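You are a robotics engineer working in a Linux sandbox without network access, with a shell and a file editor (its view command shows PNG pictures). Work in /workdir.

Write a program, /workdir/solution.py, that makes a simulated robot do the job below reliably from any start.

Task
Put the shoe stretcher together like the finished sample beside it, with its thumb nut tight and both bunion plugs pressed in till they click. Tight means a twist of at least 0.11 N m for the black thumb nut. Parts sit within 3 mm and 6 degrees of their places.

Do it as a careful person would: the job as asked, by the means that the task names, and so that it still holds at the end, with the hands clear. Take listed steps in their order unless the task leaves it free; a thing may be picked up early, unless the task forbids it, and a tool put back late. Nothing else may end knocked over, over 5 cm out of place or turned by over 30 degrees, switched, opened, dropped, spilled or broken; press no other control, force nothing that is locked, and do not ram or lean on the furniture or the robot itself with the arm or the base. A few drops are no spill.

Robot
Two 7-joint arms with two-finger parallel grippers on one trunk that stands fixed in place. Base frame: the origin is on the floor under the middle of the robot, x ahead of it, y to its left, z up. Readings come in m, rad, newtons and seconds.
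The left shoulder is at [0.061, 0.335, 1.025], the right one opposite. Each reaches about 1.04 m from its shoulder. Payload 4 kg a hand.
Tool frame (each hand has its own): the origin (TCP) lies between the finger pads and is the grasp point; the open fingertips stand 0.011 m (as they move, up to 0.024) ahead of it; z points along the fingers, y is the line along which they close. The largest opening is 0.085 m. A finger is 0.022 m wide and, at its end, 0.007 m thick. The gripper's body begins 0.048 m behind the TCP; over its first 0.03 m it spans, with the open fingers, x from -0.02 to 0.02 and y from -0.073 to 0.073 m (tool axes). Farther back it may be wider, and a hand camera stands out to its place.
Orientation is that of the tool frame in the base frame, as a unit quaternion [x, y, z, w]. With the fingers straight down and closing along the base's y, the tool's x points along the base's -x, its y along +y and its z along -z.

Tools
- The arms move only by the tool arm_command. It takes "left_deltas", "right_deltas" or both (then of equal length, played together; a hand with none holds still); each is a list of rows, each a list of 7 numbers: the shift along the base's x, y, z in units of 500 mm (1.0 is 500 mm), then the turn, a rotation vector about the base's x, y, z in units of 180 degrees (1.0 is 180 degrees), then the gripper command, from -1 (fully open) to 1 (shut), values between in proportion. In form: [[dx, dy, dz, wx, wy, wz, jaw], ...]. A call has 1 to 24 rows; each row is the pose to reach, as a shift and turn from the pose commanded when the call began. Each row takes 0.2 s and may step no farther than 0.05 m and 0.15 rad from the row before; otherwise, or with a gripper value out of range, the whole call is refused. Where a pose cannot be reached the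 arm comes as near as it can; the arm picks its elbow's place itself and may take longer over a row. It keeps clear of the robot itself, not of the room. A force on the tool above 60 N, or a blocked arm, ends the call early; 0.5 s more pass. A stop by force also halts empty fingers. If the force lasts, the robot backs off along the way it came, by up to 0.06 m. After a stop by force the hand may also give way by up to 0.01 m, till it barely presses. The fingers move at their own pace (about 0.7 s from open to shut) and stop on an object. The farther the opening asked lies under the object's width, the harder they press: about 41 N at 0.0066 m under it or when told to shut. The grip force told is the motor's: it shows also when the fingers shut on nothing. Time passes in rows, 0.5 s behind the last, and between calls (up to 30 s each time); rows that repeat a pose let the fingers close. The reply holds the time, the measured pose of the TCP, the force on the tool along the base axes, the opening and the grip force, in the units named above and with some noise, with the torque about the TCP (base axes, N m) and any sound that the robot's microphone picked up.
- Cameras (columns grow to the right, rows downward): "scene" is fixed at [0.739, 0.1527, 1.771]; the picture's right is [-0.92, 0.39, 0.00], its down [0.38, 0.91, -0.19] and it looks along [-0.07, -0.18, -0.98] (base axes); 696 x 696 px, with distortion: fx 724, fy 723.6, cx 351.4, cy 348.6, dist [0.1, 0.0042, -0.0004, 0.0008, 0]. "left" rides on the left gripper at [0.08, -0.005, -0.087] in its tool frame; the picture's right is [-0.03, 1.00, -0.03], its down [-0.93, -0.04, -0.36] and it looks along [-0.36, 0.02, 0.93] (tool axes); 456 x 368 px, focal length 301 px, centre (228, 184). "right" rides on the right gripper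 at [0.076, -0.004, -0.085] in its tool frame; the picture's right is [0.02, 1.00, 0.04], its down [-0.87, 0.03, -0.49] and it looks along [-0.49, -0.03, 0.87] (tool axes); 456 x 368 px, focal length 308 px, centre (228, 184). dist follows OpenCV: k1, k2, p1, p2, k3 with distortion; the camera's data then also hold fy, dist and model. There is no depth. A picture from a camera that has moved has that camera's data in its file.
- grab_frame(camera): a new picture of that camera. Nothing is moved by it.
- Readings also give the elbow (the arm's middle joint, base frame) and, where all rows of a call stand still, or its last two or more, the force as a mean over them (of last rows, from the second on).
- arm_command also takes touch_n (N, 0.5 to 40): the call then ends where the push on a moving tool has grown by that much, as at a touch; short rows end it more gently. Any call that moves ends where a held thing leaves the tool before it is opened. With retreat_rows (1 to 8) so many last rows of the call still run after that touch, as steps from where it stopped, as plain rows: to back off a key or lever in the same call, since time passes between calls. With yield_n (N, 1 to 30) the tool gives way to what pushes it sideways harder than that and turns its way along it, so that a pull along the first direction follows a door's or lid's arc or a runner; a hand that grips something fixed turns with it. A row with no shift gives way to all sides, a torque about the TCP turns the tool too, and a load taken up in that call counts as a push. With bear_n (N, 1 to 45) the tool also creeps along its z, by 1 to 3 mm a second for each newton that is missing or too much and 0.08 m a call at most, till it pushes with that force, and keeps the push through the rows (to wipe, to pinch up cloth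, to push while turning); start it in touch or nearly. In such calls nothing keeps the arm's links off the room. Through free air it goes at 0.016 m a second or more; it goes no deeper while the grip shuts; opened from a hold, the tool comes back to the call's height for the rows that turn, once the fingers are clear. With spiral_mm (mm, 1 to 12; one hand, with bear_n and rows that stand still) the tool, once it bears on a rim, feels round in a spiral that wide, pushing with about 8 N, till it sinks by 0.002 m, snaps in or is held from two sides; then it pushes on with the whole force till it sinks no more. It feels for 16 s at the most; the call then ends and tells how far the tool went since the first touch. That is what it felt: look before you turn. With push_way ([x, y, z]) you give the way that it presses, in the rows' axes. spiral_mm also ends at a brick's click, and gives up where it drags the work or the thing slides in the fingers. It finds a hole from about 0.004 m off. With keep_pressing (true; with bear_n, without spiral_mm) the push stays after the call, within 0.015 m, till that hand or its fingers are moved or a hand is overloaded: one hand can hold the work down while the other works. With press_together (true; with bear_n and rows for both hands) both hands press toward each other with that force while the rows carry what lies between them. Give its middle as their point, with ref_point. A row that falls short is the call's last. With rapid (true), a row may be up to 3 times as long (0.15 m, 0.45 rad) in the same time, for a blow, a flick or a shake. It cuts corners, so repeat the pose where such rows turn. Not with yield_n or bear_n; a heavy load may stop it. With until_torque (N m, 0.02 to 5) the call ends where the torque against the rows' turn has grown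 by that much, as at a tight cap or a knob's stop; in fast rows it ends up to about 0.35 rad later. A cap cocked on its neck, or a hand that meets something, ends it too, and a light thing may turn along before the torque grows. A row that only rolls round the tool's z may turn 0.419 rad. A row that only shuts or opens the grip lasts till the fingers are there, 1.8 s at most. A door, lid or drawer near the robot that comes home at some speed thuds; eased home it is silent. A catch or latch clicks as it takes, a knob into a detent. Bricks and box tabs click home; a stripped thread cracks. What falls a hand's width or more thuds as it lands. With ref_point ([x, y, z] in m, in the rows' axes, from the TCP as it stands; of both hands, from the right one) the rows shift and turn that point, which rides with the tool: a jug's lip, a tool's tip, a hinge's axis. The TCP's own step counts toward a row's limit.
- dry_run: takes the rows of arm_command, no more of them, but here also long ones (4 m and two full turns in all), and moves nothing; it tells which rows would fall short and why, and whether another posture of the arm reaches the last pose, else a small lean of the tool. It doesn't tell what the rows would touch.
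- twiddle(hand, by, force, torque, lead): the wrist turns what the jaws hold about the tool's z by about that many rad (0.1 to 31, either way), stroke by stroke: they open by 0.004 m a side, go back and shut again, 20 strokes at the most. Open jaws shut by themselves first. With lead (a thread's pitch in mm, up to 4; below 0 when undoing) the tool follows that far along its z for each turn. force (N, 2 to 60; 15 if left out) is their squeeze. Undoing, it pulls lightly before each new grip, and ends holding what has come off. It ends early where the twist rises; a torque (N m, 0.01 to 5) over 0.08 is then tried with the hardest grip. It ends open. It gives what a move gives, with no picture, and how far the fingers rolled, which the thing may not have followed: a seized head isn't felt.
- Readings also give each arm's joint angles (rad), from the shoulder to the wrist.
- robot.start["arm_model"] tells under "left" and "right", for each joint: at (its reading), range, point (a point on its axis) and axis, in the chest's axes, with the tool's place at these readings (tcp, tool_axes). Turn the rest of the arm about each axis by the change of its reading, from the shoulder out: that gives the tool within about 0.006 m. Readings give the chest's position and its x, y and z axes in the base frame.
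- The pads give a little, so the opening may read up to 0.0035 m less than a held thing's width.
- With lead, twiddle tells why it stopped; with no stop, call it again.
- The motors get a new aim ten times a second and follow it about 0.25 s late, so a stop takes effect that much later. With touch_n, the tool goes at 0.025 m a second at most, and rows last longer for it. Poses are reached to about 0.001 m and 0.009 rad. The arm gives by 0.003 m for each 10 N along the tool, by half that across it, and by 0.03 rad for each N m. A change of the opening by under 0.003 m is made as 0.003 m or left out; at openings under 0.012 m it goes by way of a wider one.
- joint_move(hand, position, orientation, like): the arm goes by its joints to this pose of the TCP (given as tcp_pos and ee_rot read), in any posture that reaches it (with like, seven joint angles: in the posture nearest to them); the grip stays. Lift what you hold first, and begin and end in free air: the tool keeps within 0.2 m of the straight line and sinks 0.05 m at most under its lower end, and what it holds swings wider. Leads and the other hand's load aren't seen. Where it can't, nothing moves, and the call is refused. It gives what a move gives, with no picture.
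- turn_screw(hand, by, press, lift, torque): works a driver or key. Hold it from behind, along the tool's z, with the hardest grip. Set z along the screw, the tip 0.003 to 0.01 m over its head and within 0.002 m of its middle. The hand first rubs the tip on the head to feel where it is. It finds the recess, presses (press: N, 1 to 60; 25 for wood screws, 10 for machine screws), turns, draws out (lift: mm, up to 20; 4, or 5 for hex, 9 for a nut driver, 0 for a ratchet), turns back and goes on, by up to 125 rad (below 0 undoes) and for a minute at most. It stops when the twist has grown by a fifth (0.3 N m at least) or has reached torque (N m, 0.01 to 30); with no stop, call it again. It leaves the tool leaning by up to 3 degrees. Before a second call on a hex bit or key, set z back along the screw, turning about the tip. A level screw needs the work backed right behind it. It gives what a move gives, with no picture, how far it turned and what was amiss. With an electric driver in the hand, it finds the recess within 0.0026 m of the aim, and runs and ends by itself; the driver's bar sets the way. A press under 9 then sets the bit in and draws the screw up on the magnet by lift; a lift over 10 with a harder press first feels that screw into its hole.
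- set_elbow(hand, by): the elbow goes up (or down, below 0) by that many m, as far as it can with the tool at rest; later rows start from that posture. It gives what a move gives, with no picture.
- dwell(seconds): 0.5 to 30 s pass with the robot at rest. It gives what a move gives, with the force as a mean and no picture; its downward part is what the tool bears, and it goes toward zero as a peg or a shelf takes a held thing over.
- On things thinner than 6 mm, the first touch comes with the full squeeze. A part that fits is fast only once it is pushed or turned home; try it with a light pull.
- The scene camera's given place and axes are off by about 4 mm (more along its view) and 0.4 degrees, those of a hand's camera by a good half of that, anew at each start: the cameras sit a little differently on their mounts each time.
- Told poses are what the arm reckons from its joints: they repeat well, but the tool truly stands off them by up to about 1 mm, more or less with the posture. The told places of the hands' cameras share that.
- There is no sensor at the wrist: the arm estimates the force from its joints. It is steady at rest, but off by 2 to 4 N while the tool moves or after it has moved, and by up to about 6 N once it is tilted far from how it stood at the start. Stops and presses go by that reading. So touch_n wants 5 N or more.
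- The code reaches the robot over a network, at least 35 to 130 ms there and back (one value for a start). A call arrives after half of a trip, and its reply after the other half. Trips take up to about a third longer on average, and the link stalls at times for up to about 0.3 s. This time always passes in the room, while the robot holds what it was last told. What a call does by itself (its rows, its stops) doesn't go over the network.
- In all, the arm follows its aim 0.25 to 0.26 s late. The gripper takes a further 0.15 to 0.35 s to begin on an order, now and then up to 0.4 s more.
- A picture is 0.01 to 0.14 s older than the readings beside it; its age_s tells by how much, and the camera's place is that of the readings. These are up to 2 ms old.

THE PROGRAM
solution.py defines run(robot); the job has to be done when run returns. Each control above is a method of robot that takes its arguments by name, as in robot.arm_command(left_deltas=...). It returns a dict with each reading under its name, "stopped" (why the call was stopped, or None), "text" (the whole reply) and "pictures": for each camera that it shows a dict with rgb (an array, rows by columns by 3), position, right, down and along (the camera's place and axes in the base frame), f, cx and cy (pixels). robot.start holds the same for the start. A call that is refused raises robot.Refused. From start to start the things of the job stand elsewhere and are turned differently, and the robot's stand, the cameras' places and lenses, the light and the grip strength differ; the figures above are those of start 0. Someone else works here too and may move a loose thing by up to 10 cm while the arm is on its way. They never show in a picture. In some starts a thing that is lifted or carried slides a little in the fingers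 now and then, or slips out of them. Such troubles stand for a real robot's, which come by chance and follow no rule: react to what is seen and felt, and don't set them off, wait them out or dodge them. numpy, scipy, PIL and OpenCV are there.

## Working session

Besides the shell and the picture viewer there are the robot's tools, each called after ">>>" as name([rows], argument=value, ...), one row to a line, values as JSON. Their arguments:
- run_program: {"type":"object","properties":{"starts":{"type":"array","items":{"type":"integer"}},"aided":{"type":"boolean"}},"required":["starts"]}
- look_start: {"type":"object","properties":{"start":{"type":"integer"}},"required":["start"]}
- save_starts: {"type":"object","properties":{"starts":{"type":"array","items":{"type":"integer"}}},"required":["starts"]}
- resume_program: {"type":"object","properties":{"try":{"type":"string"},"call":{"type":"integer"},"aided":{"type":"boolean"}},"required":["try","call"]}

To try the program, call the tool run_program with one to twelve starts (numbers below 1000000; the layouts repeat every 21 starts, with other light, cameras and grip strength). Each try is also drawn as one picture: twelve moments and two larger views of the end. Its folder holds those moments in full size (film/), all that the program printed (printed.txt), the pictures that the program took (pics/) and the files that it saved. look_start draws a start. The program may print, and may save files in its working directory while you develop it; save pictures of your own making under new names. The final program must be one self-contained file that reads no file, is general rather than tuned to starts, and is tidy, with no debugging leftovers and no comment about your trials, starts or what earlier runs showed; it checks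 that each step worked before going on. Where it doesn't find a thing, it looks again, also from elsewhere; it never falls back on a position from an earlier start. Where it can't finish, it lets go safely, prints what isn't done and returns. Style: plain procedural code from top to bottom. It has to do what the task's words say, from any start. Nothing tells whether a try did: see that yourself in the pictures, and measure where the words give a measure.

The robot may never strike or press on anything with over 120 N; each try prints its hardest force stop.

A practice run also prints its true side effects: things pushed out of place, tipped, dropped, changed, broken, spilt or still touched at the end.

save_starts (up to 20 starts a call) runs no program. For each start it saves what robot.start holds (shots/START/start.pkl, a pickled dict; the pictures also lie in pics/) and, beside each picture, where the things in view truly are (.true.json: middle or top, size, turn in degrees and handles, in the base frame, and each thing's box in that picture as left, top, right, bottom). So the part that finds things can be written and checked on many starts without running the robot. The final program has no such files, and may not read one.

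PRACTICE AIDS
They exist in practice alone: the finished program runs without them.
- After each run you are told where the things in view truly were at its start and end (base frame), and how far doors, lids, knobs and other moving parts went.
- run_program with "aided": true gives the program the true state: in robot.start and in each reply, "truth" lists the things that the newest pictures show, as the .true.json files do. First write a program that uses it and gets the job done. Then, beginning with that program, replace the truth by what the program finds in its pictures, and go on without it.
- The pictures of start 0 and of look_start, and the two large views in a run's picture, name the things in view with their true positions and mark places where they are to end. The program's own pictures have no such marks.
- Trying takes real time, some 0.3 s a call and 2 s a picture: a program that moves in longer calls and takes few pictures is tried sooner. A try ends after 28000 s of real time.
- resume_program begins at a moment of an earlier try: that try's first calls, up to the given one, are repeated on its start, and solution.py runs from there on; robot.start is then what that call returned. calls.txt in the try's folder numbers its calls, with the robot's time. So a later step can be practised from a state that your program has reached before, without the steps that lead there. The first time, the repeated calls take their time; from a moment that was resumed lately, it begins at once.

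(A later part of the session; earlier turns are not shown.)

```bash
cd /workdir; cat > dev/l.sh <<'E'
#!/bin/bash
# l.sh RUN_START [from-pattern] [lines] [width]
d=$(ls -d /workdir/runs/*start$1 | tail -1); sed -n "/${2:-.}/,\$p" $d/dev.txt | head -${3:-1000} | sed 's/-> None //; s/\([^ ]\)  */\1 /g; s/\[ /[/g; s/ \]/]/g; s/\([^0-9]\)0\.\([0-9]\)/\1.\2/g; s/-*0\. /0 /g; s/vs truth/T/; s/ toe block//; s/ block//; s/ real=[0-9]*//' | cut -c1-${4:-200}
E
chmod +x dev/l.sh; dev/l.sh 15
```

```text
size_up() #0 t=.0
 note_missing((spindle)) +sample [802. 152.] +label [745. 218.] +spindle [666. -14.] +long [686. -255.] +short toe [568. -230.] +heel block [674. 303.] +holder [552. -57.] +bridge plate [587. 142.] +t
 inspect(spindle) #6 t=10.0
  measure(spindle) -> ([666.1 -17.6 741.] r[0 0 -96.], .706, .9827) share .71 moved [3.8 .5 11.] r[0 0 .3] T [.6 -.3 -0.] o001
  measure(spindle) -> ([665.9 -17.6 741.3] r[0 0 -96.], .7052, .9811) share .71 moved [0 -.2 .3] r[0 0 -0.] T [.4 -.3 .3] o002
 inspect -> .9811
 note_missing((sample, label, holder)) +sample [800 147.] +label [744. 211.] +long [687. -256.] +short toe [570 -231.] +heel block [673. 296.] +holder [553. -61.] +bridge plate [587. 136.] +thumb nut 
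fit_part(long) #15 t=30.6
 inspect(long) #16 t=30.6
  measure(long) -> ([684.8 -254.1 742.] r[0 0 147.9], .8532, 1) share .85 moved [2.6 -.8 .8] r[.1 -.3 -.2] T [-.2 -.2 1.2] o003
 inspect -> 1
 take(right, long, G<[-7.8 9.8 29.] r[0 180 0.] c.2 o54>) #22 t=42.3
  lower 8N -> False left [.3 -.1 -.7] dF [-.6 -.5 .9] #35
 take share .88 moved [-.1 .2 -.1] r[0 0 .1] T [.7 -.4 .9] o004
 put_on(right, [54.5 14.1 2.7] r[0 0 0.]) #37 t=66.1
  check_hold(right) share .96 moved [0 .2 -.6] r[-.2 -.1 .1] T [.5 -.8 .8] o005
  check_hold(right) share .97 moved [-.1 0 -.1] r[0 .1 0.] T [.6 .4 .6] o006
  sight_spindle() share .71 moved [2.2 -3.1 1.2] r[0 0 -.4] T [.2 0 1.6] o007
  lower 10N -> False left [-.3 0 .5] dF [-.3 -.9 1.5] #47
  check_hold(right) share .97 moved [0 0 0.] r[0 0 0.] T [.7 .5 1.4] o008
  sight_spindle() share .74 moved [.1 .3 -0.] r[0 0 -0.] T [.5 -.2 1.6] o009
  lower 7N -> False left [.9 -.1 3.1] dF [-1. -.7 4.6] #50
 off_seat(long) #52 t=87.8
  sight_spindle() share .80 moved [-2.5 3.1 -.6] r[0 0 .1] T [.9 .8 1.] o010
 off_seat -> [.3 .2 .6] r[.3 -.3 -.1] share .86 moved [.3 .2 .6] r[.3 -.3 -.1] T [.8 .3 .4] o011
fit_part -> True
fit_part(short) #61 t=102.4
 inspect(short) #64 t=110.2
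  measure(short) -> ([568.8 -229.1 741.9] r[0 0 45.3], .8339, 1) share .84 moved [1.2 2.2 .7] r[0 -.2 -.2] T [.4 .4 1.] o012
 inspect -> 1
 take(right, short, G<[-7.8 -9.8 37.8] r[180 0 0.] c.4 o54>) #70 t=116.0
  lower 8N -> False left [.1 -.2 -.3] dF [-.6 -.4 1.2] #82
 take share .87 moved [0 -.2 .2] r[0 0 0.] T [-.5 .1 1.1] o013
 put_on(right, [54.5 -14.1 2.7] r[0 0 -0.]) #84 t=136.8
  check_hold(right) share .83 moved [0 -.4 -.2] r[-.3 0 -.2] T [.4 -.5 1.3] o014
  check_hold(right) share .61 moved [.7 .1 2.2] r[-.6 -2.6 .1] T [.4 0 2.8] o015
  sight_spindle() share .87 moved [2.9 2.1 1.5] r[0 0 0.] T [.3 .4 2.5] o016
  lower 10N -> False left [.4 -.4 -.3] dF [-.9 1.1 -.5] #94
  check_hold(right) share .79 moved [-.7 -.1 -1.5] r[.4 2.3 -.3] T [-.5 -.6 5.2] o017
  sight_spindle() share .86 moved [-.5 -.2 -0.] r[0 0 -0.] T [.3 1. 2.5] o018
  lower 7N -> True left [.3 .2 11.4] dF [.5 -1.4 .4] #98
 off_seat(short) #100 t=161.4
  sight_spindle() share .69 moved [.4 3. -.8] r[0 0 1.1] T [0 .4 1.6] o019
 off_seat -> [-.5 -1.1 .1] r[-1.1 -.3 -.5] share .90 moved [-.5 -1.1 -6.] r[-1.1 -.3 -.5] T [-.2 -.3 .7] o020
fit_part -> True
fit_part(heel) #109 t=180.5
 inspect(heel) #111 t=186.9
  measure(heel) -> ([672.4 294.6 741.7] r[0 0 164.2], .9078, 1) share .92 moved [.2 1.4 .4] r[.3 .3 -.5] T [.4 -.4 .7] o021
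 inspect -> 1
 take(left, heel, G<[7.8 0 45.5] r[0 180 0.] c.0 o69>) #118 t=194.3
  lower 8N -> False left [.6 .3 -.1] dF [-.5 -1.7 1.3] #130
 take share .92 moved [.8 -.1 -.2] r[0 0 .1] T [-.4 -1.1 .5] o022
 put_on(left, [-121.4 0 0.] r[0 0 0.]) #132 t=216.4
  check_hold(left) share .90 moved [-.8 .1 -.4] r[.1 .6 -.1] T [-.7 0 .8] o023
  check_hold(left) share .97 moved [0 0 -0.] r[.1 .1 .1] T [-.3 -.4 0.] o024
  sight_spindle() share .69 moved [-.4 -.5 .5] r[0 0 -0.] T [-.4 .8 2.1] o025
  lower 10N -> False left [-.1 -.4 -.4] dF [-.3 -.1 .8] #141
  check_hold(left) share .95 moved [0 0 0.] r[0 0 0.] T [.3 -1.4 .1] o026
  sight_spindle() share .68 moved [0 .1 0.] r[0 0 -.1] T [-.2 .7 2.1] o027
  lower 7N -> False left [-.3 -.1 .8] dF [.9 1.2 2.2] #147
 off_seat(heel) #149 t=238.9
  sight_spindle() share .65 moved [3.1 -2.6 -.7] r[0 0 .1] T [-.5 .2 1.4] o028
 off_seat -> [-.5 .2 -.3] r[.2 -.1 .1] share .93 moved [-.5 .2 -.3] r[.2 -.1 .1] T [.2 -.8 1.1] o029
fit_part -> True
fit_part(bridge plate) #158 t=257.7
 inspect(bridge plate) #161 t=265.3
  measure(bridge plate) -> ([586.4 136.2 741.5] r[0 0 143.9], .9365, 1) share .94 moved [.4 .6 .1] r[.5 2. -.2] T [.4 .1 .4] o030
 inspect -> 1
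 take(right, bridge plate, G<[0 0 26.6] r[-118. -118. -17.8] c.3 o42>) #168 t=273.0
  lower 8N -> False left [-.7 -.8 .1] dF [-1.1 -.1 .3] #184
 take share .78 moved [.2 .2 .1] r[0 0 -.1] T [.6 .2 .5] o031
 put_on(right, [0 0 42.] r[0 0 -0.]) #186 t=301.2
  check_hold(right) share .85 moved [0 -1.3 .2] r[-.4 0 -.1] T [.4 -.8 1.1] o032
  check_hold(right) share .84 moved [0 -.1 -.1] r[1.1 0 -.3] T [.1 -.3 1.2] o033
  sight_spindle() share .73 moved [-2.7 -2.5 .1] r[0 0 -.3] T [-.2 .4 1.4] o034
  lower 10N -> False left [0 -.4 -.7] dF [.2 -.3 0.] #196
  check_hold(right) share .85 moved [0 .1 -.1] r[.7 .1 -.1] T [-.7 .2 .7] o035
  sight_spindle() share .69 moved [.1 0 0.] r[0 0 -0.] T [-.1 .3 1.4] o036
  lower 7N -> False left [.4 .6 3.5] dF [-.6 -1.4 4.6] #200
 off_seat(bridge plate) #202 t=321.5
  sight_spindle() share .67 moved [2.2 2.4 .8] r[0 0 .1] T [-.3 .7 2.3] o037
 off_seat -> [-.3 .4 -.4] r[.1 0 -0.] share .77 moved [-.4 .3 -.4] r[.1 0 17.2] T [-.6 -.5 .9] o038
fit_part -> True
fit_part(thumb nut) #210 t=338.7
 inspect(thumb nut) #212 t=346.2
  measure(thumb nut) -> ([516.9 26.5 740.7] r[-3.7 1.9 -94.1], .7341, 1) share .73 moved [-.2 -.3 -.6] r[-3.5 -1.3 -.7] T [1.3 -.3 -.3] o039
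  measure(thumb nut) -> ([516.3 26.6 741.2] r[-4.1 1.5 -90.8], .7627, 1) share .76 moved [.2 -.1 -.2] r[-3.5 -1.7 1.8] T [.7 -.2 .2] o040
 inspect -> 1
 take(right, thumb nut, G<[0 0 27.1] r[0 -162.8 -0.] c.7 o42>) #219 t=354.1
  lower 8N -> False left [-.2 -.1 -.4] dF [1.5 .4 .4] #234
 take share .64 moved [.1 .1 -.7] r[0 0 -.1] T [-.2 -.4 -.5] o041
 put_on(right, [0 0 50.3] r[0 0 -75.]) #236 t=383.2
  check_hold(right) share .72 moved [.2 0 -.4] r[0 0 -0.] T [.6 -.3 .4] o042
  check_hold(right) share .78 moved [.3 0 -.4] r[-.1 -.3 -0.] T [-.8 -.3 -.6] o043
  sight_spindle() share .71 moved [-2.3 2.6 -.7] r[0 0 -.1] T [-.2 .5 1.5] o044
  lower 10N -> False left [.1 -.1 -1.2] dF [1.1 -.8 .8] #248
  check_hold(right) share .77 moved [.1 0 -.3] r[0 -.1 0.] T [-.8 -.5 -.8] o045
  sight_spindle() share .70 moved [.1 0 0.] r[0 0 -0.] T [-.1 .4 1.5] o046
  lower 7N -> True left [-.5 .2 11.2] dF [-1.5 0 -.1] #254
 off_seat(thumb nut) #256 t=409.0
  sight_spindle() share .63 moved [2.5 -2.1 0.] r[0 0 .1] T [.2 .4 1.5] o047
 off_seat -> [-.2 -.2 4.5] r[0 -1.3 -.5] share .69 moved [-.2 -.2 4.5] r[0 -1.3 -.5] T [.3 .3 .4] o048
fit_part -> True
tighten_nut() #263 t=422.2
 off_seat(thumb nut) #266 t=431.1
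  sight_spindle() share .64 moved [-.2 .2 .4] r[0 0 -.2] T [.6 .5 1.9] o049
 off_seat -> [.2 0 4.5] r[.9 -1.2 -0.] share .64 moved [2.3 -2.3 .4] r[0 0 -.2] T [.7 .1 -54.1] o050
 sight_spindle() share .74 moved [-3.9 -3.3 -0.] r[0 0 .2] T [-.3 2. 1.9] o051
 lower 8N -> False left [-.1 -.3 -.2] dF [1. 1.7 1.2] #284
 sight_spindle() share .69 moved [3.8 3.1 .3] r[0 0 -.2] T [.4 .7 2.2] o052
 lower 8N -> False left [.2 .1 .9] dF [.3 .5 .1] #295
   #296 twiddle right [667.2 -16.3 822.9] r[-68.1 166.3 -1.1] F[1.1 -.8 0.] M[.17 -.05 .07] q[.592 1.121 .367 .721 -.326 1.335 -2.712] ['fingers rolled: 15.882', 'strokes: 6']
   #297 twiddle right [666.3 -16.5 821.8] r[-67.5 166.8 .9] F[.8 1.3 -.4] M[-.15 .12 .11] q[.593 1.124 .408 .726 -.387 1.34 -2.691] ['fingers rolled: 15.708', 'strokes: 6']
   #298 twiddle right [666.3 -17.4 821.9] r[-179.9 2.3 .5] F[2.1 .6 -.2] M[-.03 .18 .17] q[.476 1.121 .012 .698 -.016 1.328 -.494] ['fingers rolled: 1.676', 'strokes: 3', 'stopped: the twist at the wr
   stroke .46 [1.6 -1.6 2.7]
   stroke .34 [1.7 -1.7 2.8]
   stroke .35 [1.4 -1.6 3.1]
   stroke .21 [1.4 -1.6 3.1]
   stroke .33 [1.3 -1.5 3.1]
   stroke .18 [.7 -1.1 2.9]
 off_seat(thumb nut) #309 t=668.2
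  sight_spindle() share .71 moved [2.1 -2. -.2] r[0 0 -1.4] T [.6 .3 2.] o053
 off_seat -> [.9 -.1 .3] r[1.5 -3.9 1.3] share .71 moved [2.1 -2. -.2] r[0 0 -1.4] T [0 .1 -50.] o054
tighten_nut -> False
tighten_nut() #320 t=696.4
 off_seat(thumb nut) #322 t=704.1
  sight_spindle() share .64 moved [-2.4 3.2 -.6] r[0 0 -.1] T [1.4 .1 1.4] o055
 off_seat -> [.5 -.3 0.] r[1.2 -2.8 1.1] share .64 moved [-2.4 3.2 -.6] r[0 0 -.1] T [.8 -.1 -50.6] o056
 sight_spindle() share .75 moved [.5 1.4 .6] r[0 0 .3] T [.3 2.3 2.1] o057
 lower 8N -> False left [-.2 -.5 .4] dF [0 -1. 2.8] #341
 sight_spindle() share .72 moved [-.7 -1.7 .2] r[0 0 -.3] T [1.2 .5 2.3] o058
 lower 8N -> False left [.4 .8 -.4] dF [-.6 -.2 .4] #354
   #355 twiddle right [664.8 -15.8 819.2] r[-175.9 -37.2 .4] F[1.6 1.1 .9] M[-.2 .14 .21] q[.368 1.147 -.368 .7 .34 1.337 -.192] ['fingers rolled: .401', 'strokes: 2', 'stopped: the twist at the wrist
   stroke .54 [-.2 -2.5 2.5]
   stroke .48 [-.4 -2.4 2.9]
   stroke .48 [-.7 -2.3 2.9]
   stroke .37 [-.9 -2.3 2.7]
   stroke .28 [-1. -2.2 2.7]
   stroke .17 [-1.2 -2.2 2.6]
 off_seat(thumb nut) #366 t=798.0
  sight_spindle() share .68 moved [2.3 -4.9 -.2] r[0 0 -.6] T [.6 -.2 2.] o059
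 off_seat -> [.8 -.1 .1] r[.7 -4.3 1.2] share .70 moved [.8 -.1 .1] r[.7 -4.3 1.2] T [0 -.6 .4] o060
tighten_nut -> False
tighten_nut() #378 t=827.4
 off_seat(thumb nut) #380 t=834.8
  sight_spindle() share .68 moved [2.7 -2. -.4] r[0 0 -.1] T [1.1 -.4 1.6] o061
 off_seat -> [.6 .2 -.1] r[2. -3.9 1.6] share .68 moved [2.7 -2. -.4] r[0 0 -.1] T [.7 -.6 -50.4] o062
 sight_spindle() share .75 moved [-2.2 -.7 .6] r[0 0 .2] T [.6 1.9 2.2] o063
 lower 8N -> False left [.1 .1 -.7] dF [.1 1.1 1.3] #399
 sight_spindle() share .75 moved [1.7 .6 .1] r[0 0 -.3] T [1.2 .1 2.3] o064
 lower 8N -> False left [.3 0 -.2] dF [1.5 0 .5] #412
   #413 twiddle right [662.4 -15.8 819.7] r[-164.3 -73.2 .4] F[.9 .6 -.4] M[.15 -.06 .26] q[.326 1.162 -.531 .714 .492 1.353 .166] ['fingers rolled: .035', 'strokes: 2', 'stopped: the twist at the wri
   stroke .47 [-.3 .1 3.3]
   stroke .45 [0 -.1 3.4]
   stroke .46 [-.1 0 3.6]
   stroke .27 [-.3 0 3.6]
   stroke .35 [-.5 .1 3.6]
   stroke .44 [-.6 .2 3.5]
 off_seat(thumb nut) #424 t=927.0
  sight_spindle() share .59 moved [-.3 -.3 -1.3] r[0 0 -.2] T [.1 .4 1.] o065
 off_seat -> [-.1 -.1 0.] r[.8 -.7 .8] share .70 moved [-.1 -.1 -4.2] r[.8 -.7 .8] T [.2 -.5 -.6] o066
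tighten_nut -> False
tighten_nut() #434 t=951.0
 off_seat(thumb nut) #437 t=960.0
  sight_spindle() share .70 moved [-.1 .2 .4] r[0 0 -0.] T [.3 .4 1.5] o067
 off_seat -> [.5 .4 0.] r[2.6 -2.8 .6] share .70 moved [2.4 2.7 .4] r[0 0 -0.] T [.5 -.6 -50.6] o068
 sight_spindle() share .74 moved [.5 -3.4 .9] r[0 0 .2] T [-.4 2.6 2.3] o069
 lower 8N -> False left [.3 -.2 -0.] dF [1.2 1.2 .4] #456
 sight_spindle() share .75 moved [-.5 -1.7 -.4] r[0 0 -.3] T [.4 .5 1.9] o070
 lower 8N -> False left [-.1 -.3 -1.] dF [.9 0 .8] #469
   #470 twiddle right [662.6 -15.5 818.4] r[165.2 71.3 -.9] F[1.3 1.1 -.4] M[-.04 .1 .14] q[.272 1.227 -.815 .689 .764 1.429 .058] ['fingers rolled: .035', 'strokes: 2', 'stopped: the twist at the wri
   stroke .41 [.9 .1 2.9]
   stroke .43 [.9 .1 3.2]
   stroke .16 [.1 .3 3.2]
   stroke .32 [-.1 .2 2.7]
   stroke .27 [-.4 .3 2.7]
   stroke .49 [-.2 .2 2.7]
 off_seat(thumb nut) #481 t=1052.4
  sight_spindle() share .67 moved [2.7 2.3 -.6] r[0 0 -.2] T [.3 .3 1.3] o071
 off_seat -> [.2 -.3 -.2] r[0 -1.8 .1] share .71 moved [.2 -.3 -.2] r[0 -1.8 .1] T [-.1 -.8 -.5] o072
tighten_nut -> True
fit_part(first plug) #492 t=1077.3
 inspect(first plug) #495 t=1086.5
  measure(first plug) -> ([523.7 -129.6 752.1] r[100.8 40.1 -102.], .2926, 1) share .29 moved [-.2 -3.6 2.6] r[-1.9 -.8 .5] T [1.7 -6.6 3.1] o073
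  measure(first plug) -> ([517.6 -126. 748.8] r[-13.4 87.8 13.7], .8701, 1) share .87 moved [.2 -1.3 -4.3] r[-6.7 -1.5 0.] T [.5 -.1 -.2] o074
 inspect -> 1
 take(right, first plug, G<[18.8 0 11.1] r[0 -109.5 -0.] c.3 o33>) #502 t=1093.8
  lower 8N -> False left [-.3 -.2 -.6] dF [.4 -.8 1.] #515
 take share .91 moved [.2 .1 -.4] r[-.1 0 -0.] T [.2 .7 -0.] o075
 put_on(right, [56.4 21.6 29.6] r[0 0 15.]) #517 t=1119.6
  check_hold(right) share .91 moved [.1 0 -.1] r[0 0 -0.] T [.5 -.5 .9] o076
  check_hold(right) share .96 moved [.1 0 .2] r[0 -.1 -0.] T [.4 -.5 .4] o077
  sight_spindle() share .71 moved [-.6 -.3 -1.2] r[0 0 .1] T [.1 .9 .1] o078
  lower 10N -> False left [.1 .5 -.9] dF [.5 -2.1 .4] #526
  check_hold(right) share .86 moved [.1 0 .1] r[0 -.1 -0.] T [.1 -.6 .2] o079
  sight_spindle() share .73 moved [0 -.1 -0.] r[0 0 .1] T [-.1 .9 .1] o080
  lower 12N -> True left [-.1 -.2 20.3] dF [-.3 1.5 .7] #532
  check_hold(right) share .82 moved [.1 0 .2] r[0 -.1 0.] T [.3 -.1 .1] o081
  sight_spindle() share .71 moved [-.7 .1 0.] r[0 0 -.1] T [.1 1.6 .1] o082
  lower 12N -> True left [.5 .2 20.7] dF [-.1 -.2 1.] #539
  check_hold(right) share .78 moved [.1 0 .1] r[0 -.1 0.] T [0 -.5 -0.] o083
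  sight_spindle() share .62 moved [-.7 .3 0.] r[0 0 .2] T [.4 1.2 .1] o084
  lower 12N -> True left [.2 -.2 20.9] dF [-.8 -.4 .5] #546
  check_hold(right) share .75 moved [0 0 .1] r[0 -.1 -0.] T [.3 -1. .9] o085
  sight_spindle() share .65 moved [.2 -.2 0.] r[0 0 -0.] T [.2 1. .1] o086
  lower 12N -> True left [-.4 .1 21.1] dF [-.2 .2 .8] #553
  check_hold(right) share .82 moved [0 0 .2] r[0 -.1 0.] T [.5 -1.3 .3] o087
  sight_spindle() share .62 moved [-.9 -.2 0.] r[0 0 -.1] T [.2 .9 .1] o088
  lower 12N -> True left [-.5 -.3 21.2] dF [0 .2 .5] #560
  check_hold(right) share .78 moved [.1 0 .1] r[0 -.1 0.] T [.8 -1. .3] o089
  sight_spindle() share .60 moved [.6 .7 0.] r[0 0 .2] T [.7 1.2 .1] o090
  lower 12N -> True left [.7 -.2 21.3] dF [0 .9 .2] #567
 put_on -> RAISED
fit_part -> RAISED
first plug: the first plug does not go on
recover() #568 t=1176.9
 plan_stopover(first plug, [517.6 -126. 748.8] r[-13.4 87.8 13.7]) -> (right, G<[17.8 -.2 9.6] r[-.2 -108.5 -.5] c.0 o0>, [555.3 -127.4 748.9] r[-72.2 -67.3 -72.2])
 lay_down(right, [555.3 -127.4 748.9] r[-72.2 -67.3 -72.2]) #568 t=1176.9
  lower 6N -> True left [.1 .3 3.6] dF [.6 .6 .8] #571
fit_part(first plug) #576 t=1194.4
 inspect(first plug) #577 t=1194.4
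  measure(first plug) -> ([555. -128.9 748.9] r[-66.2 70.7 66.5], .9643, 1) share .96 moved [.7 -1.3 -1.7] r[-18.5 -.4 -.1] T [.2 .2 .9] o091
 inspect -> 1
 take(right, first plug, G<[18.8 0 11.1] r[0 -109.5 -0.] c.3 o33>) #585 t=1204.1
  lower 8N -> False left [.1 -.4 -.5] dF [.4 -1.4 .4] #597
 take share .96 moved [.1 .3 -.1] r[0 0 0.] T [.5 .1 -.1] o092
 put_on(right, [56.4 21.6 29.6] r[0 0 15.]) #599 t=1225.2
  check_hold(right) share .90 moved [-.1 0 -.1] r[0 .1 -0.] T [.8 .2 .9] o093
  check_hold(right) share .95 moved [0 0 .1] r[0 -.1 -0.] T [.1 -.9 -0.] o094
  sight_spindle() share .63 moved [3.2 2.5 .3] r[0 0 .1] T [.5 .5 .4] o095
  lower 10N -> False left [-.3 .5 -.3] dF [-.2 -.3 -.7] #608
  check_hold(right) share .81 moved [-.1 0 0.] r[0 0 -0.] T [.4 -1.2 -.1] o096
  sight_spindle() share .64 moved [-.1 .3 0.] r[0 0 0.] T [.7 .6 .4] o097
  lower 12N -> True left [.2 .3 19.9] dF [-.5 .1 1.8] #614
  check_hold(right) share .69 moved [0 0 0.] r[0 0 -0.] T [.3 -1.2 .6] o098
  sight_spindle() share .62 moved [-.6 -.1 0.] r[0 0 0.] T [.6 .2 .4] o099
  lower 12N -> True left [.7 -.2 19.9] dF [.2 .7 .3] #621
  check_hold(right) share .74 moved [.1 0 .1] r[0 -.1 -0.] T [.6 -1.2 -.2] o100
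  sight_spindle() share .63 moved [-.1 .5 0.] r[0 0 .2] T [1. .3 .4] o101
  lower 12N -> True left [.9 -.7 19.6] dF [.7 .1 .6] #628
  check_hold(right) share .81 moved [-.1 0 -.1] r[0 .1 -0.] T [.7 -.7 .1] o102
  sight_spindle() share .64 moved [0 0 0.] r[0 0 -0.] T [1. .3 .4] o103
  lower 12N -> True left [0 -.5 20.1] dF [.1 -.2 1.4] #634
  check_hold(right) share .83 moved [0 0 .2] r[0 -.1 0.] T [0 -.6 -0.] o104
  sight_spindle() share .64 moved [-.1 0 0.] r[0 0 .1] T [.9 .4 .4] o105
  lower 12N -> True left [-.2 -.3 20.4] dF [-.1 -.4 .7] #641
  check_hold(right) share .80 moved [.1 0 .1] r[0 -.1 0.] T [0 -.5 -.3] o106
  sight_spindle() share .63 moved [.3 .7 0.] r[0 0 .3] T [.3 0 .4] o107
  lower 12N -> True left [.4 -.1 20.4] dF [-.1 .3 1.8] #648
 put_on -> RAISED
fit_part -> RAISED
first plug: the first plug does not go on
recover() #649 t=1280.8
 plan_stopover(first plug, [555. -128.9 748.9] r[-66.1 70.8 66.6]) -> (right, G<[18.4 -.1 10.3] r[-.1 -109.2 .1] c.0 o0>, [555.1 -127.2 748.9] r[-72.2 -67.3 -72.2])
 lay_down(right, [555.1 -127.2 748.9] r[-72.2 -67.3 -72.2]) #649 t=1280.8
  lower 6N -> True left [-.5 .2 3.2] dF [.2 -.2 .3] #652
fit_part(first plug) #657 t=1298.5
 inspect(first plug) #658 t=1298.5
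  measure(first plug) -> ([554.6 -127.7 748.8] r[-71. -66.7 -72.3], .9583, 1) share .96 moved [-.3 0 -.6] r[.4 1. 0.] T [-.2 .4 .9] o108
 inspect -> 1
 take(right, first plug, G<[18.7 0 12.7] r[0 -114.1 -0.] c.4 o33>) #666 t=1308.1
  lower 8N -> False left [.5 -.1 -.3] dF [-.7 .1 -1.5] #678
 take share .98 moved [-.4 .3 -.7] r[-.1 0 -0.] T [-.9 -.3 -.5] o109
 put_on(right, [56.4 21.6 29.6] r[0 0 0.]) #680 t=1328.9
  check_hold(right) share .86 moved [-.2 .1 0.] r[0 .1 -0.] T [-.1 .1 .1] o110
  check_hold(right) share .92 moved [0 0 .1] r[0 -.1 0.] T [.1 -1.3 0.] o111
  sight_spindle() share .63 moved [-1.8 2.3 .5] r[0 0 -.1] T [.1 .3 .9] o112
  lower 10N -> False left [0 0 -1.] dF [-.9 .7 .7] #691
  check_hold(right) share .74 moved [0 0 .1] r[0 -.1 0.] T [.6 -.9 0.] o113
  sight_spindle() share .63 moved [-.3 -.2 0.] r[0 0 0.] T [0 .7 .9] o114
  lower 12N -> True left [.4 -.1 19.2] dF [.6 -.3 1.1] #697
  check_hold(right) share .82 moved [.1 0 .1] r[0 -.1 0.] T [.5 -.5 .4] o115
  sight_spindle() share .65 moved [-.4 .3 0.] r[0 0 .1] T [.3 0 .9] o116
  lower 12N -> True left [-.4 0 19.5] dF [.6 0 1.4] #704
  check_hold(right) share .81 moved [0 0 0.] r[0 -.1 0.] T [.6 -.7 .4] o117
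  sight_spindle() share .65 moved [-.7 -.3 0.] r[0 0 -.1] T [.1 .7 .9] o118
  lower 12N -> True left [0 .2 19.3] dF [-.2 .6 1.6] #711
  check_hold(right) share .86 moved [0 0 0.] r[0 -.1 -0.] T [.1 -1.1 .2] o119
  sight_spindle() share .66 moved [.6 .3 0.] r[0 0 .1] T [.3 .1 .9] o120
  lower 12N -> True left [.3 0 19.7] dF [-.3 2. .9] #718
  check_hold(right) share .83 moved [0 0 0.] r[0 -.1 0.] T [-.1 -.7 -.5] o121
  sight_spindle() share .64 moved [-.5 .4 0.] r[0 0 .1] T [.4 .7 .9] o122
  lower 12N -> True left [.1 -.1 19.6] dF [.2 -.1 2.] #725
  check_hold(right) share .76 moved [0 0 0.] r[0 -.1 0.] T [.4 -1.2 0.] o123
  sight_spindle() share .64 moved [-.3 .7 0.] r[0 0 .3] T [.9 .9 .9] o124
  lower 12N -> True left [0 0 19.2] dF [.9 -.3 .7] #732
 put_on -> RAISED
fit_part -> RAISED
first plug: the first plug does not go on
recover() #733 t=1387.1
 plan_stopover(first plug, [554.6 -127.7 748.8] r[-65.9 70 67.3]) -> (right, G<[18.4 -.1 12.1] r[.1 -113.2 -.2] c.0 o0>, [555.3 -127. 748.9] r[-72.3 -67.3 -72.3])
 lay_down(right, [555.3 -127. 748.9] r[-72.3 -67.3 -72.3]) #733 t=1387.1
  lower 6N -> True left [-.1 .7 3.4] dF [.9 -.6 .7] #737
fit_part(first plug) #742 t=1405.1
 inspect(first plug) #743 t=1405.1
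  measure(first plug) -> ([555.5 -126.7 748.9] r[-71.1 -66.6 -71.4], .9463, 1) share .95 moved [-.5 .3 -.4] r[1. .9 .6] T [-.4 .3 .9] o125
 inspect -> 1
 take(right, first plug, G<[18.7 0 12.7] r[0 -114.1 -0.] c.4 o33>) #751 t=1414.7
  lower 8N -> False left [-.5 .3 .1] dF [-.8 -.3 -.3] #761
 take share .95 moved [-.1 .1 -.3] r[-.2 0 -0.] T [.7 .1 -.2] o126
 put_on(right, [56.4 21.6 29.6] r[0 0 0.]) #763 t=1433.4
  check_hold(right) share .84 moved [.1 0 -.1] r[0 0 0.] T [.1 -.4 .6] o127
  check_hold(right) share .94 moved [0 0 .1] r[0 -.1 -0.] T [.5 0 -.6] o128
  sight_spindle() share .64 moved [.2 -.4 .2] r[0 0 -0.] T [.5 -.2 1.2] o129
  lower 10N -> False left [-.2 -.2 -.2] dF [-.4 -.3 .2] #774
  check_hold(right) share .82 moved [0 0 0.] r[0 -.1 0.] T [0 -.7 -.3] o130
  sight_spindle() share .64 moved [-.1 -.1 0.] r[0 0 -0.] T [.4 -.1 1.2] o131
  lower 12N -> True left [0 -.2 18.6] dF [-.6 .6 -.2] #780
 off_seat(first plug) #782 t=1457.8
  sight_spindle() share .75 moved [-2.5 -2.2 .8] r[0 0 -.3] T [1. -.2 2.] o132
 off_seat -> [.1 .1 6.7] r[-.5 -.7 -.9] share .92 moved [.1 .1 -1.3] r[-.5 -.7 -.9] T [.2 -.2 .4] o133
 press_home(first plug, [.1 .1 6.7] r[-.5 -.7 -.9]) #790 t=1471.4
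  sight_spindle() share .79 moved [2.3 2.4 -.1] r[0 0 -.1] T [1. 0 1.8] o134
   #812 arm_command right [678.1 -72.5 808.4] r[-161.4 -79.2 .9] F[2.2 1.6 18.9] M[-.06 .1 .07] q[.086 1.367 -1.335 .768 1.255 1.564 .086] ['heard: snap']
  press(right, 48, .01272) -> True
 press_home -> True
 off_seat(first plug) #814 t=1506.3
  sight_spindle() share .78 moved [2.7 2.6 -.3] r[0 0 .1] T [1. -.2 1.5] o135
 off_seat -> [.1 .2 -.3] r[.5 1.6 -0.] share .96 moved [.1 .2 -.3] r[.5 1.6 -0.] T [.2 -.3 -0.] o136
fit_part -> True
fit_part(second plug) #821 t=1519.0
 inspect(second plug) #824 t=1529.0
  measure(second plug) -> ([642.1 -164.7 748.7] r[96.6 44.1 -100.], .8917, 1) share .89 moved [.2 4.9 -.6] r[-.3 -1.8 -.4] T [.1 -.1 -.2] o137
 inspect -> 1
 slide_spindle(second plug) #831 t=1536.8
  plan_slide(second plug) -> (left, G<[-68.7 0 34.4] r[180 0 0.] c.2 o26>, [645. -13.3 742.5] r[0 0 -97.5])
  take(left, spindle, G<[-68.7 0 34.4] r[180 0 0.] c.2 o26>) #831 t=1536.8
   lower 8N -> False left [-.5 .5 .4] dF [-.1 -.2 1.2] #847
  take share .65 moved [-.9 -.8 -1.8] r[0 0 .3] T [1. .9 -.3] o138
  lower 14N -> False left [.6 -.4 0.] dF [2.8 -1. -1.1] #849
fit_part -> False
fit_part(second plug) #851 t=1572.1
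 inspect(spindle) #854 t=1577.2
  measure(spindle) -> ([646.2 -15.1 742.7] r[0 0 -96.9], .8313, 1) share .83 moved [0 0 -0.] r[0 0 -.1] T [-.4 .2 1.7] o139
 inspect -> 1
 inspect(second plug) #861 t=1586.3
  measure(second plug) -> ([642.2 -164.7 748.4] r[96.9 43.2 -98.9], .8986, 1) share .90 moved [.3 .1 -.1] r[-.2 .2 .8] T [.1 -.1 -.5] o140
 inspect -> 1
 slide_spindle(second plug) #869 t=1599.2
  plan_slide(second plug) -> (left, G<[-68.7 0 34.4] r[180 0 0.] c.1 o26>, [646.2 4.9 742.7] r[0 0 -96.9])
  take(left, spindle, G<[-68.7 0 34.4] r[180 0 0.] c.1 o26>) #869 t=1599.2
   lower 8N -> False left [.5 .4 -.1] dF [.5 -2.1 2.8] #884
  take share .73 moved [-1.1 -.2 -.7] r[0 0 -.4] T [-.1 1.2 1.] o141
  lower 14N -> False left [-.2 -.8 0.] dF [-.1 -1.3 -.9] #886
fit_part -> False
fit_part(second plug) #888 t=1632.8
 inspect(spindle) #891 t=1638.0
  measure(spindle) -> ([647.3 2.4 741.6] r[0 0 -96.3], .7651, 1) share .80 moved [1.4 1.1 -.6] r[0 0 .3] T [1.1 -.1 .8] o142
  measure(spindle) -> ([647.3 2.4 741.5] r[0 0 -96.3], .764, 1) share .76 moved [0 0 -0.] r[0 0 -0.] T [1.3 -.3 .5] o143
 inspect -> 1
 inspect(second plug) #898 t=1647.0
  measure(second plug) -> ([642.1 -164.7 748.8] r[97.2 42.9 -98.1], .8874, 1) share .89 moved [-.3 -.1 0.] r[-.1 -1.2 1.4] T [.1 0 -.1] o144
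 inspect -> 1
 slide_spindle(second plug) #906 t=1663.3
  plan_slide(second plug) -> (left, G<[-68.7 0 34.4] r[180 0 0.] c.1 o26>, [627.3 -17.6 741.5] r[0 0 -96.3])
  take(left, spindle, G<[-68.7 0 34.4] r[180 0 0.] c.1 o26>) #906 t=1663.3
   lower 8N -> False left [-.1 -.2 -1.3] dF [-1.5 .2 2.2] #921
  take share .61 moved [-1.9 -1.2 -1.1] r[0 0 -.5] T [.7 1.6 -.5] o145
  lower 14N -> False left [.6 -.4 0.] dF [1.6 2.5 -2.2] #923
fit_part -> False
fit_part(second plug) #925 t=1696.9
 inspect(spindle) #928 t=1702.3
  measure(spindle) -> ([628.1 -19.6 742.6] r[0 0 -96.1], .8275, 1) share .83 moved [0 -.1 0.] r[0 0 -0.] T [-.3 -.3 1.6] o146
 inspect -> 1
 inspect(second plug) #935 t=1711.4
  measure(second plug) -> ([641.9 -164.7 749.] r[96.5 44. -99.6], .9323, 1) share .93 moved [-.2 -.2 .1] r[.1 -.6 -.1] T [-.1 0 .1] o147
 inspect -> 1
 slide_spindle(second plug) #943 t=1724.1
  plan_slide(second plug) -> (left, G<[-68.7 0 34.4] r[180 0 0.] c.1 o26>, [628.1 .4 742.6] r[0 0 -96.1])
  take(left, spindle, G<[-68.7 0 34.4] r[180 0 0.] c.1 o26>) #943 t=1724.1
   lower 8N -> False left [-.3 -.2 -0.] dF [-.9 1.1 -.9] #958
  take share .75 moved [-1.2 -.2 -.7] r[0 0 -.5] T [-.1 1. .9] o148
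  lower 14N -> False left [.3 .1 -.1] dF [.2 -1.4 -.1] #960
fit_part -> False
fit_part(second plug) #962 t=1757.6
 inspect(spindle) #965 t=1763.0
  measure(spindle) -> ([629. -1.2 741.4] r[0 0 -96.5], .7297, 1) share .73 moved [1.5 1.3 -.6] r[0 0 0.] T [1. .2 .4] o149
  measure(spindle) -> ([629. -1.2 741.4] r[0 0 -96.5], .7267, 1) share .73 moved [0 0 -0.] r[0 0 -0.] T [1.1 .1 .4] o150
 inspect -> 1
 inspect(second plug) #972 t=1772.0
  measure(second plug) -> ([641.7 -164.4 749.3] r[97.1 42.8 -98.3], .895, 1) share .89 moved [-.2 -.3 -0.] r[-.1 -1.3 1.3] T [-.4 .3 .4] o151
 inspect -> 1
 slide_spindle(second plug) #980 t=1787.3
  plan_slide(second plug) -> (left, G<[-68.7 0 34.4] r[180 0 0.] c.0 o26>, [629. 18.8 741.4] r[0 0 -96.5])
  take(left, spindle, G<[-68.7 0 34.4] r[180 0 0.] c.0 o26>) #980 t=1787.3
   lower 8N -> False left [.2 .5 -.3] dF [-.5 1.6 .4] #993
  take share .62 moved [-1.5 -1.2 -.9] r[0 0 -.4] T [.4 1.8 -.6] o152
  lower 14N -> False left [-.5 -.3 0.] dF [-.3 -3. .1] #995
fit_part -> False
fit_part(second plug) #997 t=1818.9
 inspect(spindle) #1000 t=1823.9
  measure(spindle) -> ([629.9 16.8 741.6] r[0 0 -96.3], .7508, 1) share .77 moved [1.4 1.3 1.2] r[0 0 -.1] T [.8 -.7 .8] o153
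  measure(spindle) -> ([630 16.8 741.6] r[0 0 -96.3], .7488, 1) share .75 moved [1.8 -.8 .2] r[0 0 -.1] T [.9 -.9 .6] o154
 inspect -> 1
 inspect(second plug) #1007 t=1832.9
  measure(second plug) -> ([641.8 -164.6 749.2] r[97.1 44.9 -99.2], .8896, 1) share .89 moved [.2 .2 .1] r[-.2 -1. -.5] T [-.2 0 .2] o155
 inspect -> 1
 slide_spindle(second plug) #1015 t=1848.7
  plan_slide(second plug) -> (left, G<[-68.7 0 34.4] r[180 0 0.] c.0 o26>, [630 -3.2 741.6] r[0 0 -96.3])
  take(left, spindle, G<[-68.7 0 34.4] r[180 0 0.] c.0 o26>) #1015 t=1848.7
   lower 8N -> False left [-.4 .3 -.9] dF [-.8 -2.2 -.2] #1030
  take share .61 moved [-1.7 -1.3 -1.1] r[0 0 -.4] T [0 .9 -.5] o156
  lower 14N -> False left [.1 .1 -.3] dF [-.5 3.3 .5] #1032
fit_part -> False
fit_part(second plug) #1034 t=1882.0
 inspect(spindle) #1037 t=1887.2
  measure(spindle) -> ([629.5 -3.9 743.] r[0 0 -96.4], .7908, 1) share .79 moved [0 -.1 -.1] r[0 0 -.1] T [-.5 .4 2.] o157
  measure(spindle) -> ([629.5 -3.9 743.] r[0 0 -96.4], .7881, 1) share .79 moved [0 0 -0.] r[0 0 -0.] T [-.5 .4 2.] o158
 inspect -> 1
 inspect(second plug) #1044 t=1896.4
  measure(second plug) -> ([641.9 -164.6 749.1] r[97.1 44.8 -99.], .8715, 1) share .87 moved [.1 0 -.1] r[-.1 -.9 -.3] T [-.2 .1 .2] o159
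 inspect -> 1
 slide_spindle(second plug) #1052 t=1912.2
  plan_slide(second plug) -> (left, G<[-68.7 0 34.4] r[180 0 0.] c.0 o26>, [629.5 16.1 743.] r[0 0 -96.4])
  take(left, spindle, G<[-68.7 0 34.4] r[180 0 0.] c.0 o26>) #1052 t=1912.2
   lower 8N -> False left [-.3 -.4 .2] dF [0 .7 .6] #1064
  take share .77 moved [-1. .1 -1.1] r[0 0 -.2] T [0 1.3 .9] o160
  lower 14N -> False left [.3 -.4 0.] dF [.4 -2.5 .1] #1066
fit_part -> False
fit_part(second plug) #1068 t=1942.6
 inspect(spindle) #1071 t=1947.9
  measure(spindle) -> ([630.7 14.3 741.5] r[0 0 -96.3], .7223, 1) share .72 moved [1.3 1.2 -.6] r[0 0 .3] T [.3 -.4 .5] o161
  measure(spindle) -> ([630.7 14.3 741.5] r[0 0 -96.3], .7207, 1) share .72 moved [0 0 -0.] r[0 0 0.] T [.3 -.4 .5] o162
 inspect -> 1
 inspect(second plug) #1078 t=1956.7
  measure(second plug) -> ([642. -164.7 748.8] r[97. 42.9 -98.5], .8738, 1) share .87 moved [.3 .2 0.] r[.3 -1.4 1.2] T [0 -.1 -.1] o163
 inspect -> 1
 slide_spindle(second plug) #1086 t=1971.8
  plan_slide(second plug) -> (left, G<[-68.7 0 34.4] r[180 0 0.] c.0 o26>, [630.7 -5.7 741.5] r[0 0 -96.3])
  take(left, spindle, G<[-68.7 0 34.4] r[180 0 0.] c.0 o26>) #1086 t=1971.8
   lower 8N -> False left [-.5 .1 -.4] dF [2.5 .6 .3] #1101
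  take share .62 moved [-1.5 -1.1 -1.1] r[0 0 -.4] T [.7 1.2 -.6] o164
  lower 14N -> False left [-.2 .7 -.3] dF [-1.7 2.7 .1] #1103
fit_part -> False
fit_part(second plug) #1105 t=2005.6
 inspect(spindle) #1108 t=2010.8
  measure(spindle) -> ([630.6 -6.8 742.8] r[0 0 -95.7], .782, 1) share .80 moved [1.8 0 2.6] r[0 0 .2] T [-.2 .6 1.7] o165
  measure(spindle) -> ([630.6 -6.8 742.8] r[0 0 -95.7], .7814, 1) share .78 moved [0 0 -0.] r[0 0 0.] T [-.2 .6 1.8] o166
 inspect -> 1
 inspect(second plug) #1115 t=2019.6
  measure(second plug) -> ([641.8 -164.7 749.2] r[96.5 44.1 -99.8], .8806, 1) share .88 moved [-.3 -.2 .1] r[0 -1.8 -.3] T [-.2 0 .3] o167
 inspect -> 1
 slide_spindle(second plug) #1123 t=2035.5
  plan_slide(second plug) -> (left, G<[-68.7 0 34.4] r[180 0 0.] c.0 o26>, [630.6 13.2 742.8] r[0 0 -95.7])
  take(left, spindle, G<[-68.7 0 34.4] r[180 0 0.] c.0 o26>) #1123 t=2035.5
   lower 8N -> False left [.1 .2 .4] dF [.7 -.2 .3] #1135
  take share .74 moved [-.9 -.2 -1.] r[0 0 -.3] T [-.1 1.5 .7] o168
  lower 14N -> False left [-.2 -1.1 .1] dF [.1 -2.6 -1.6] #1137
fit_part -> False
recover() #1139 t=2065.9
Not done: second plug
END calls 1141 clock 2070.9 real 2510
```

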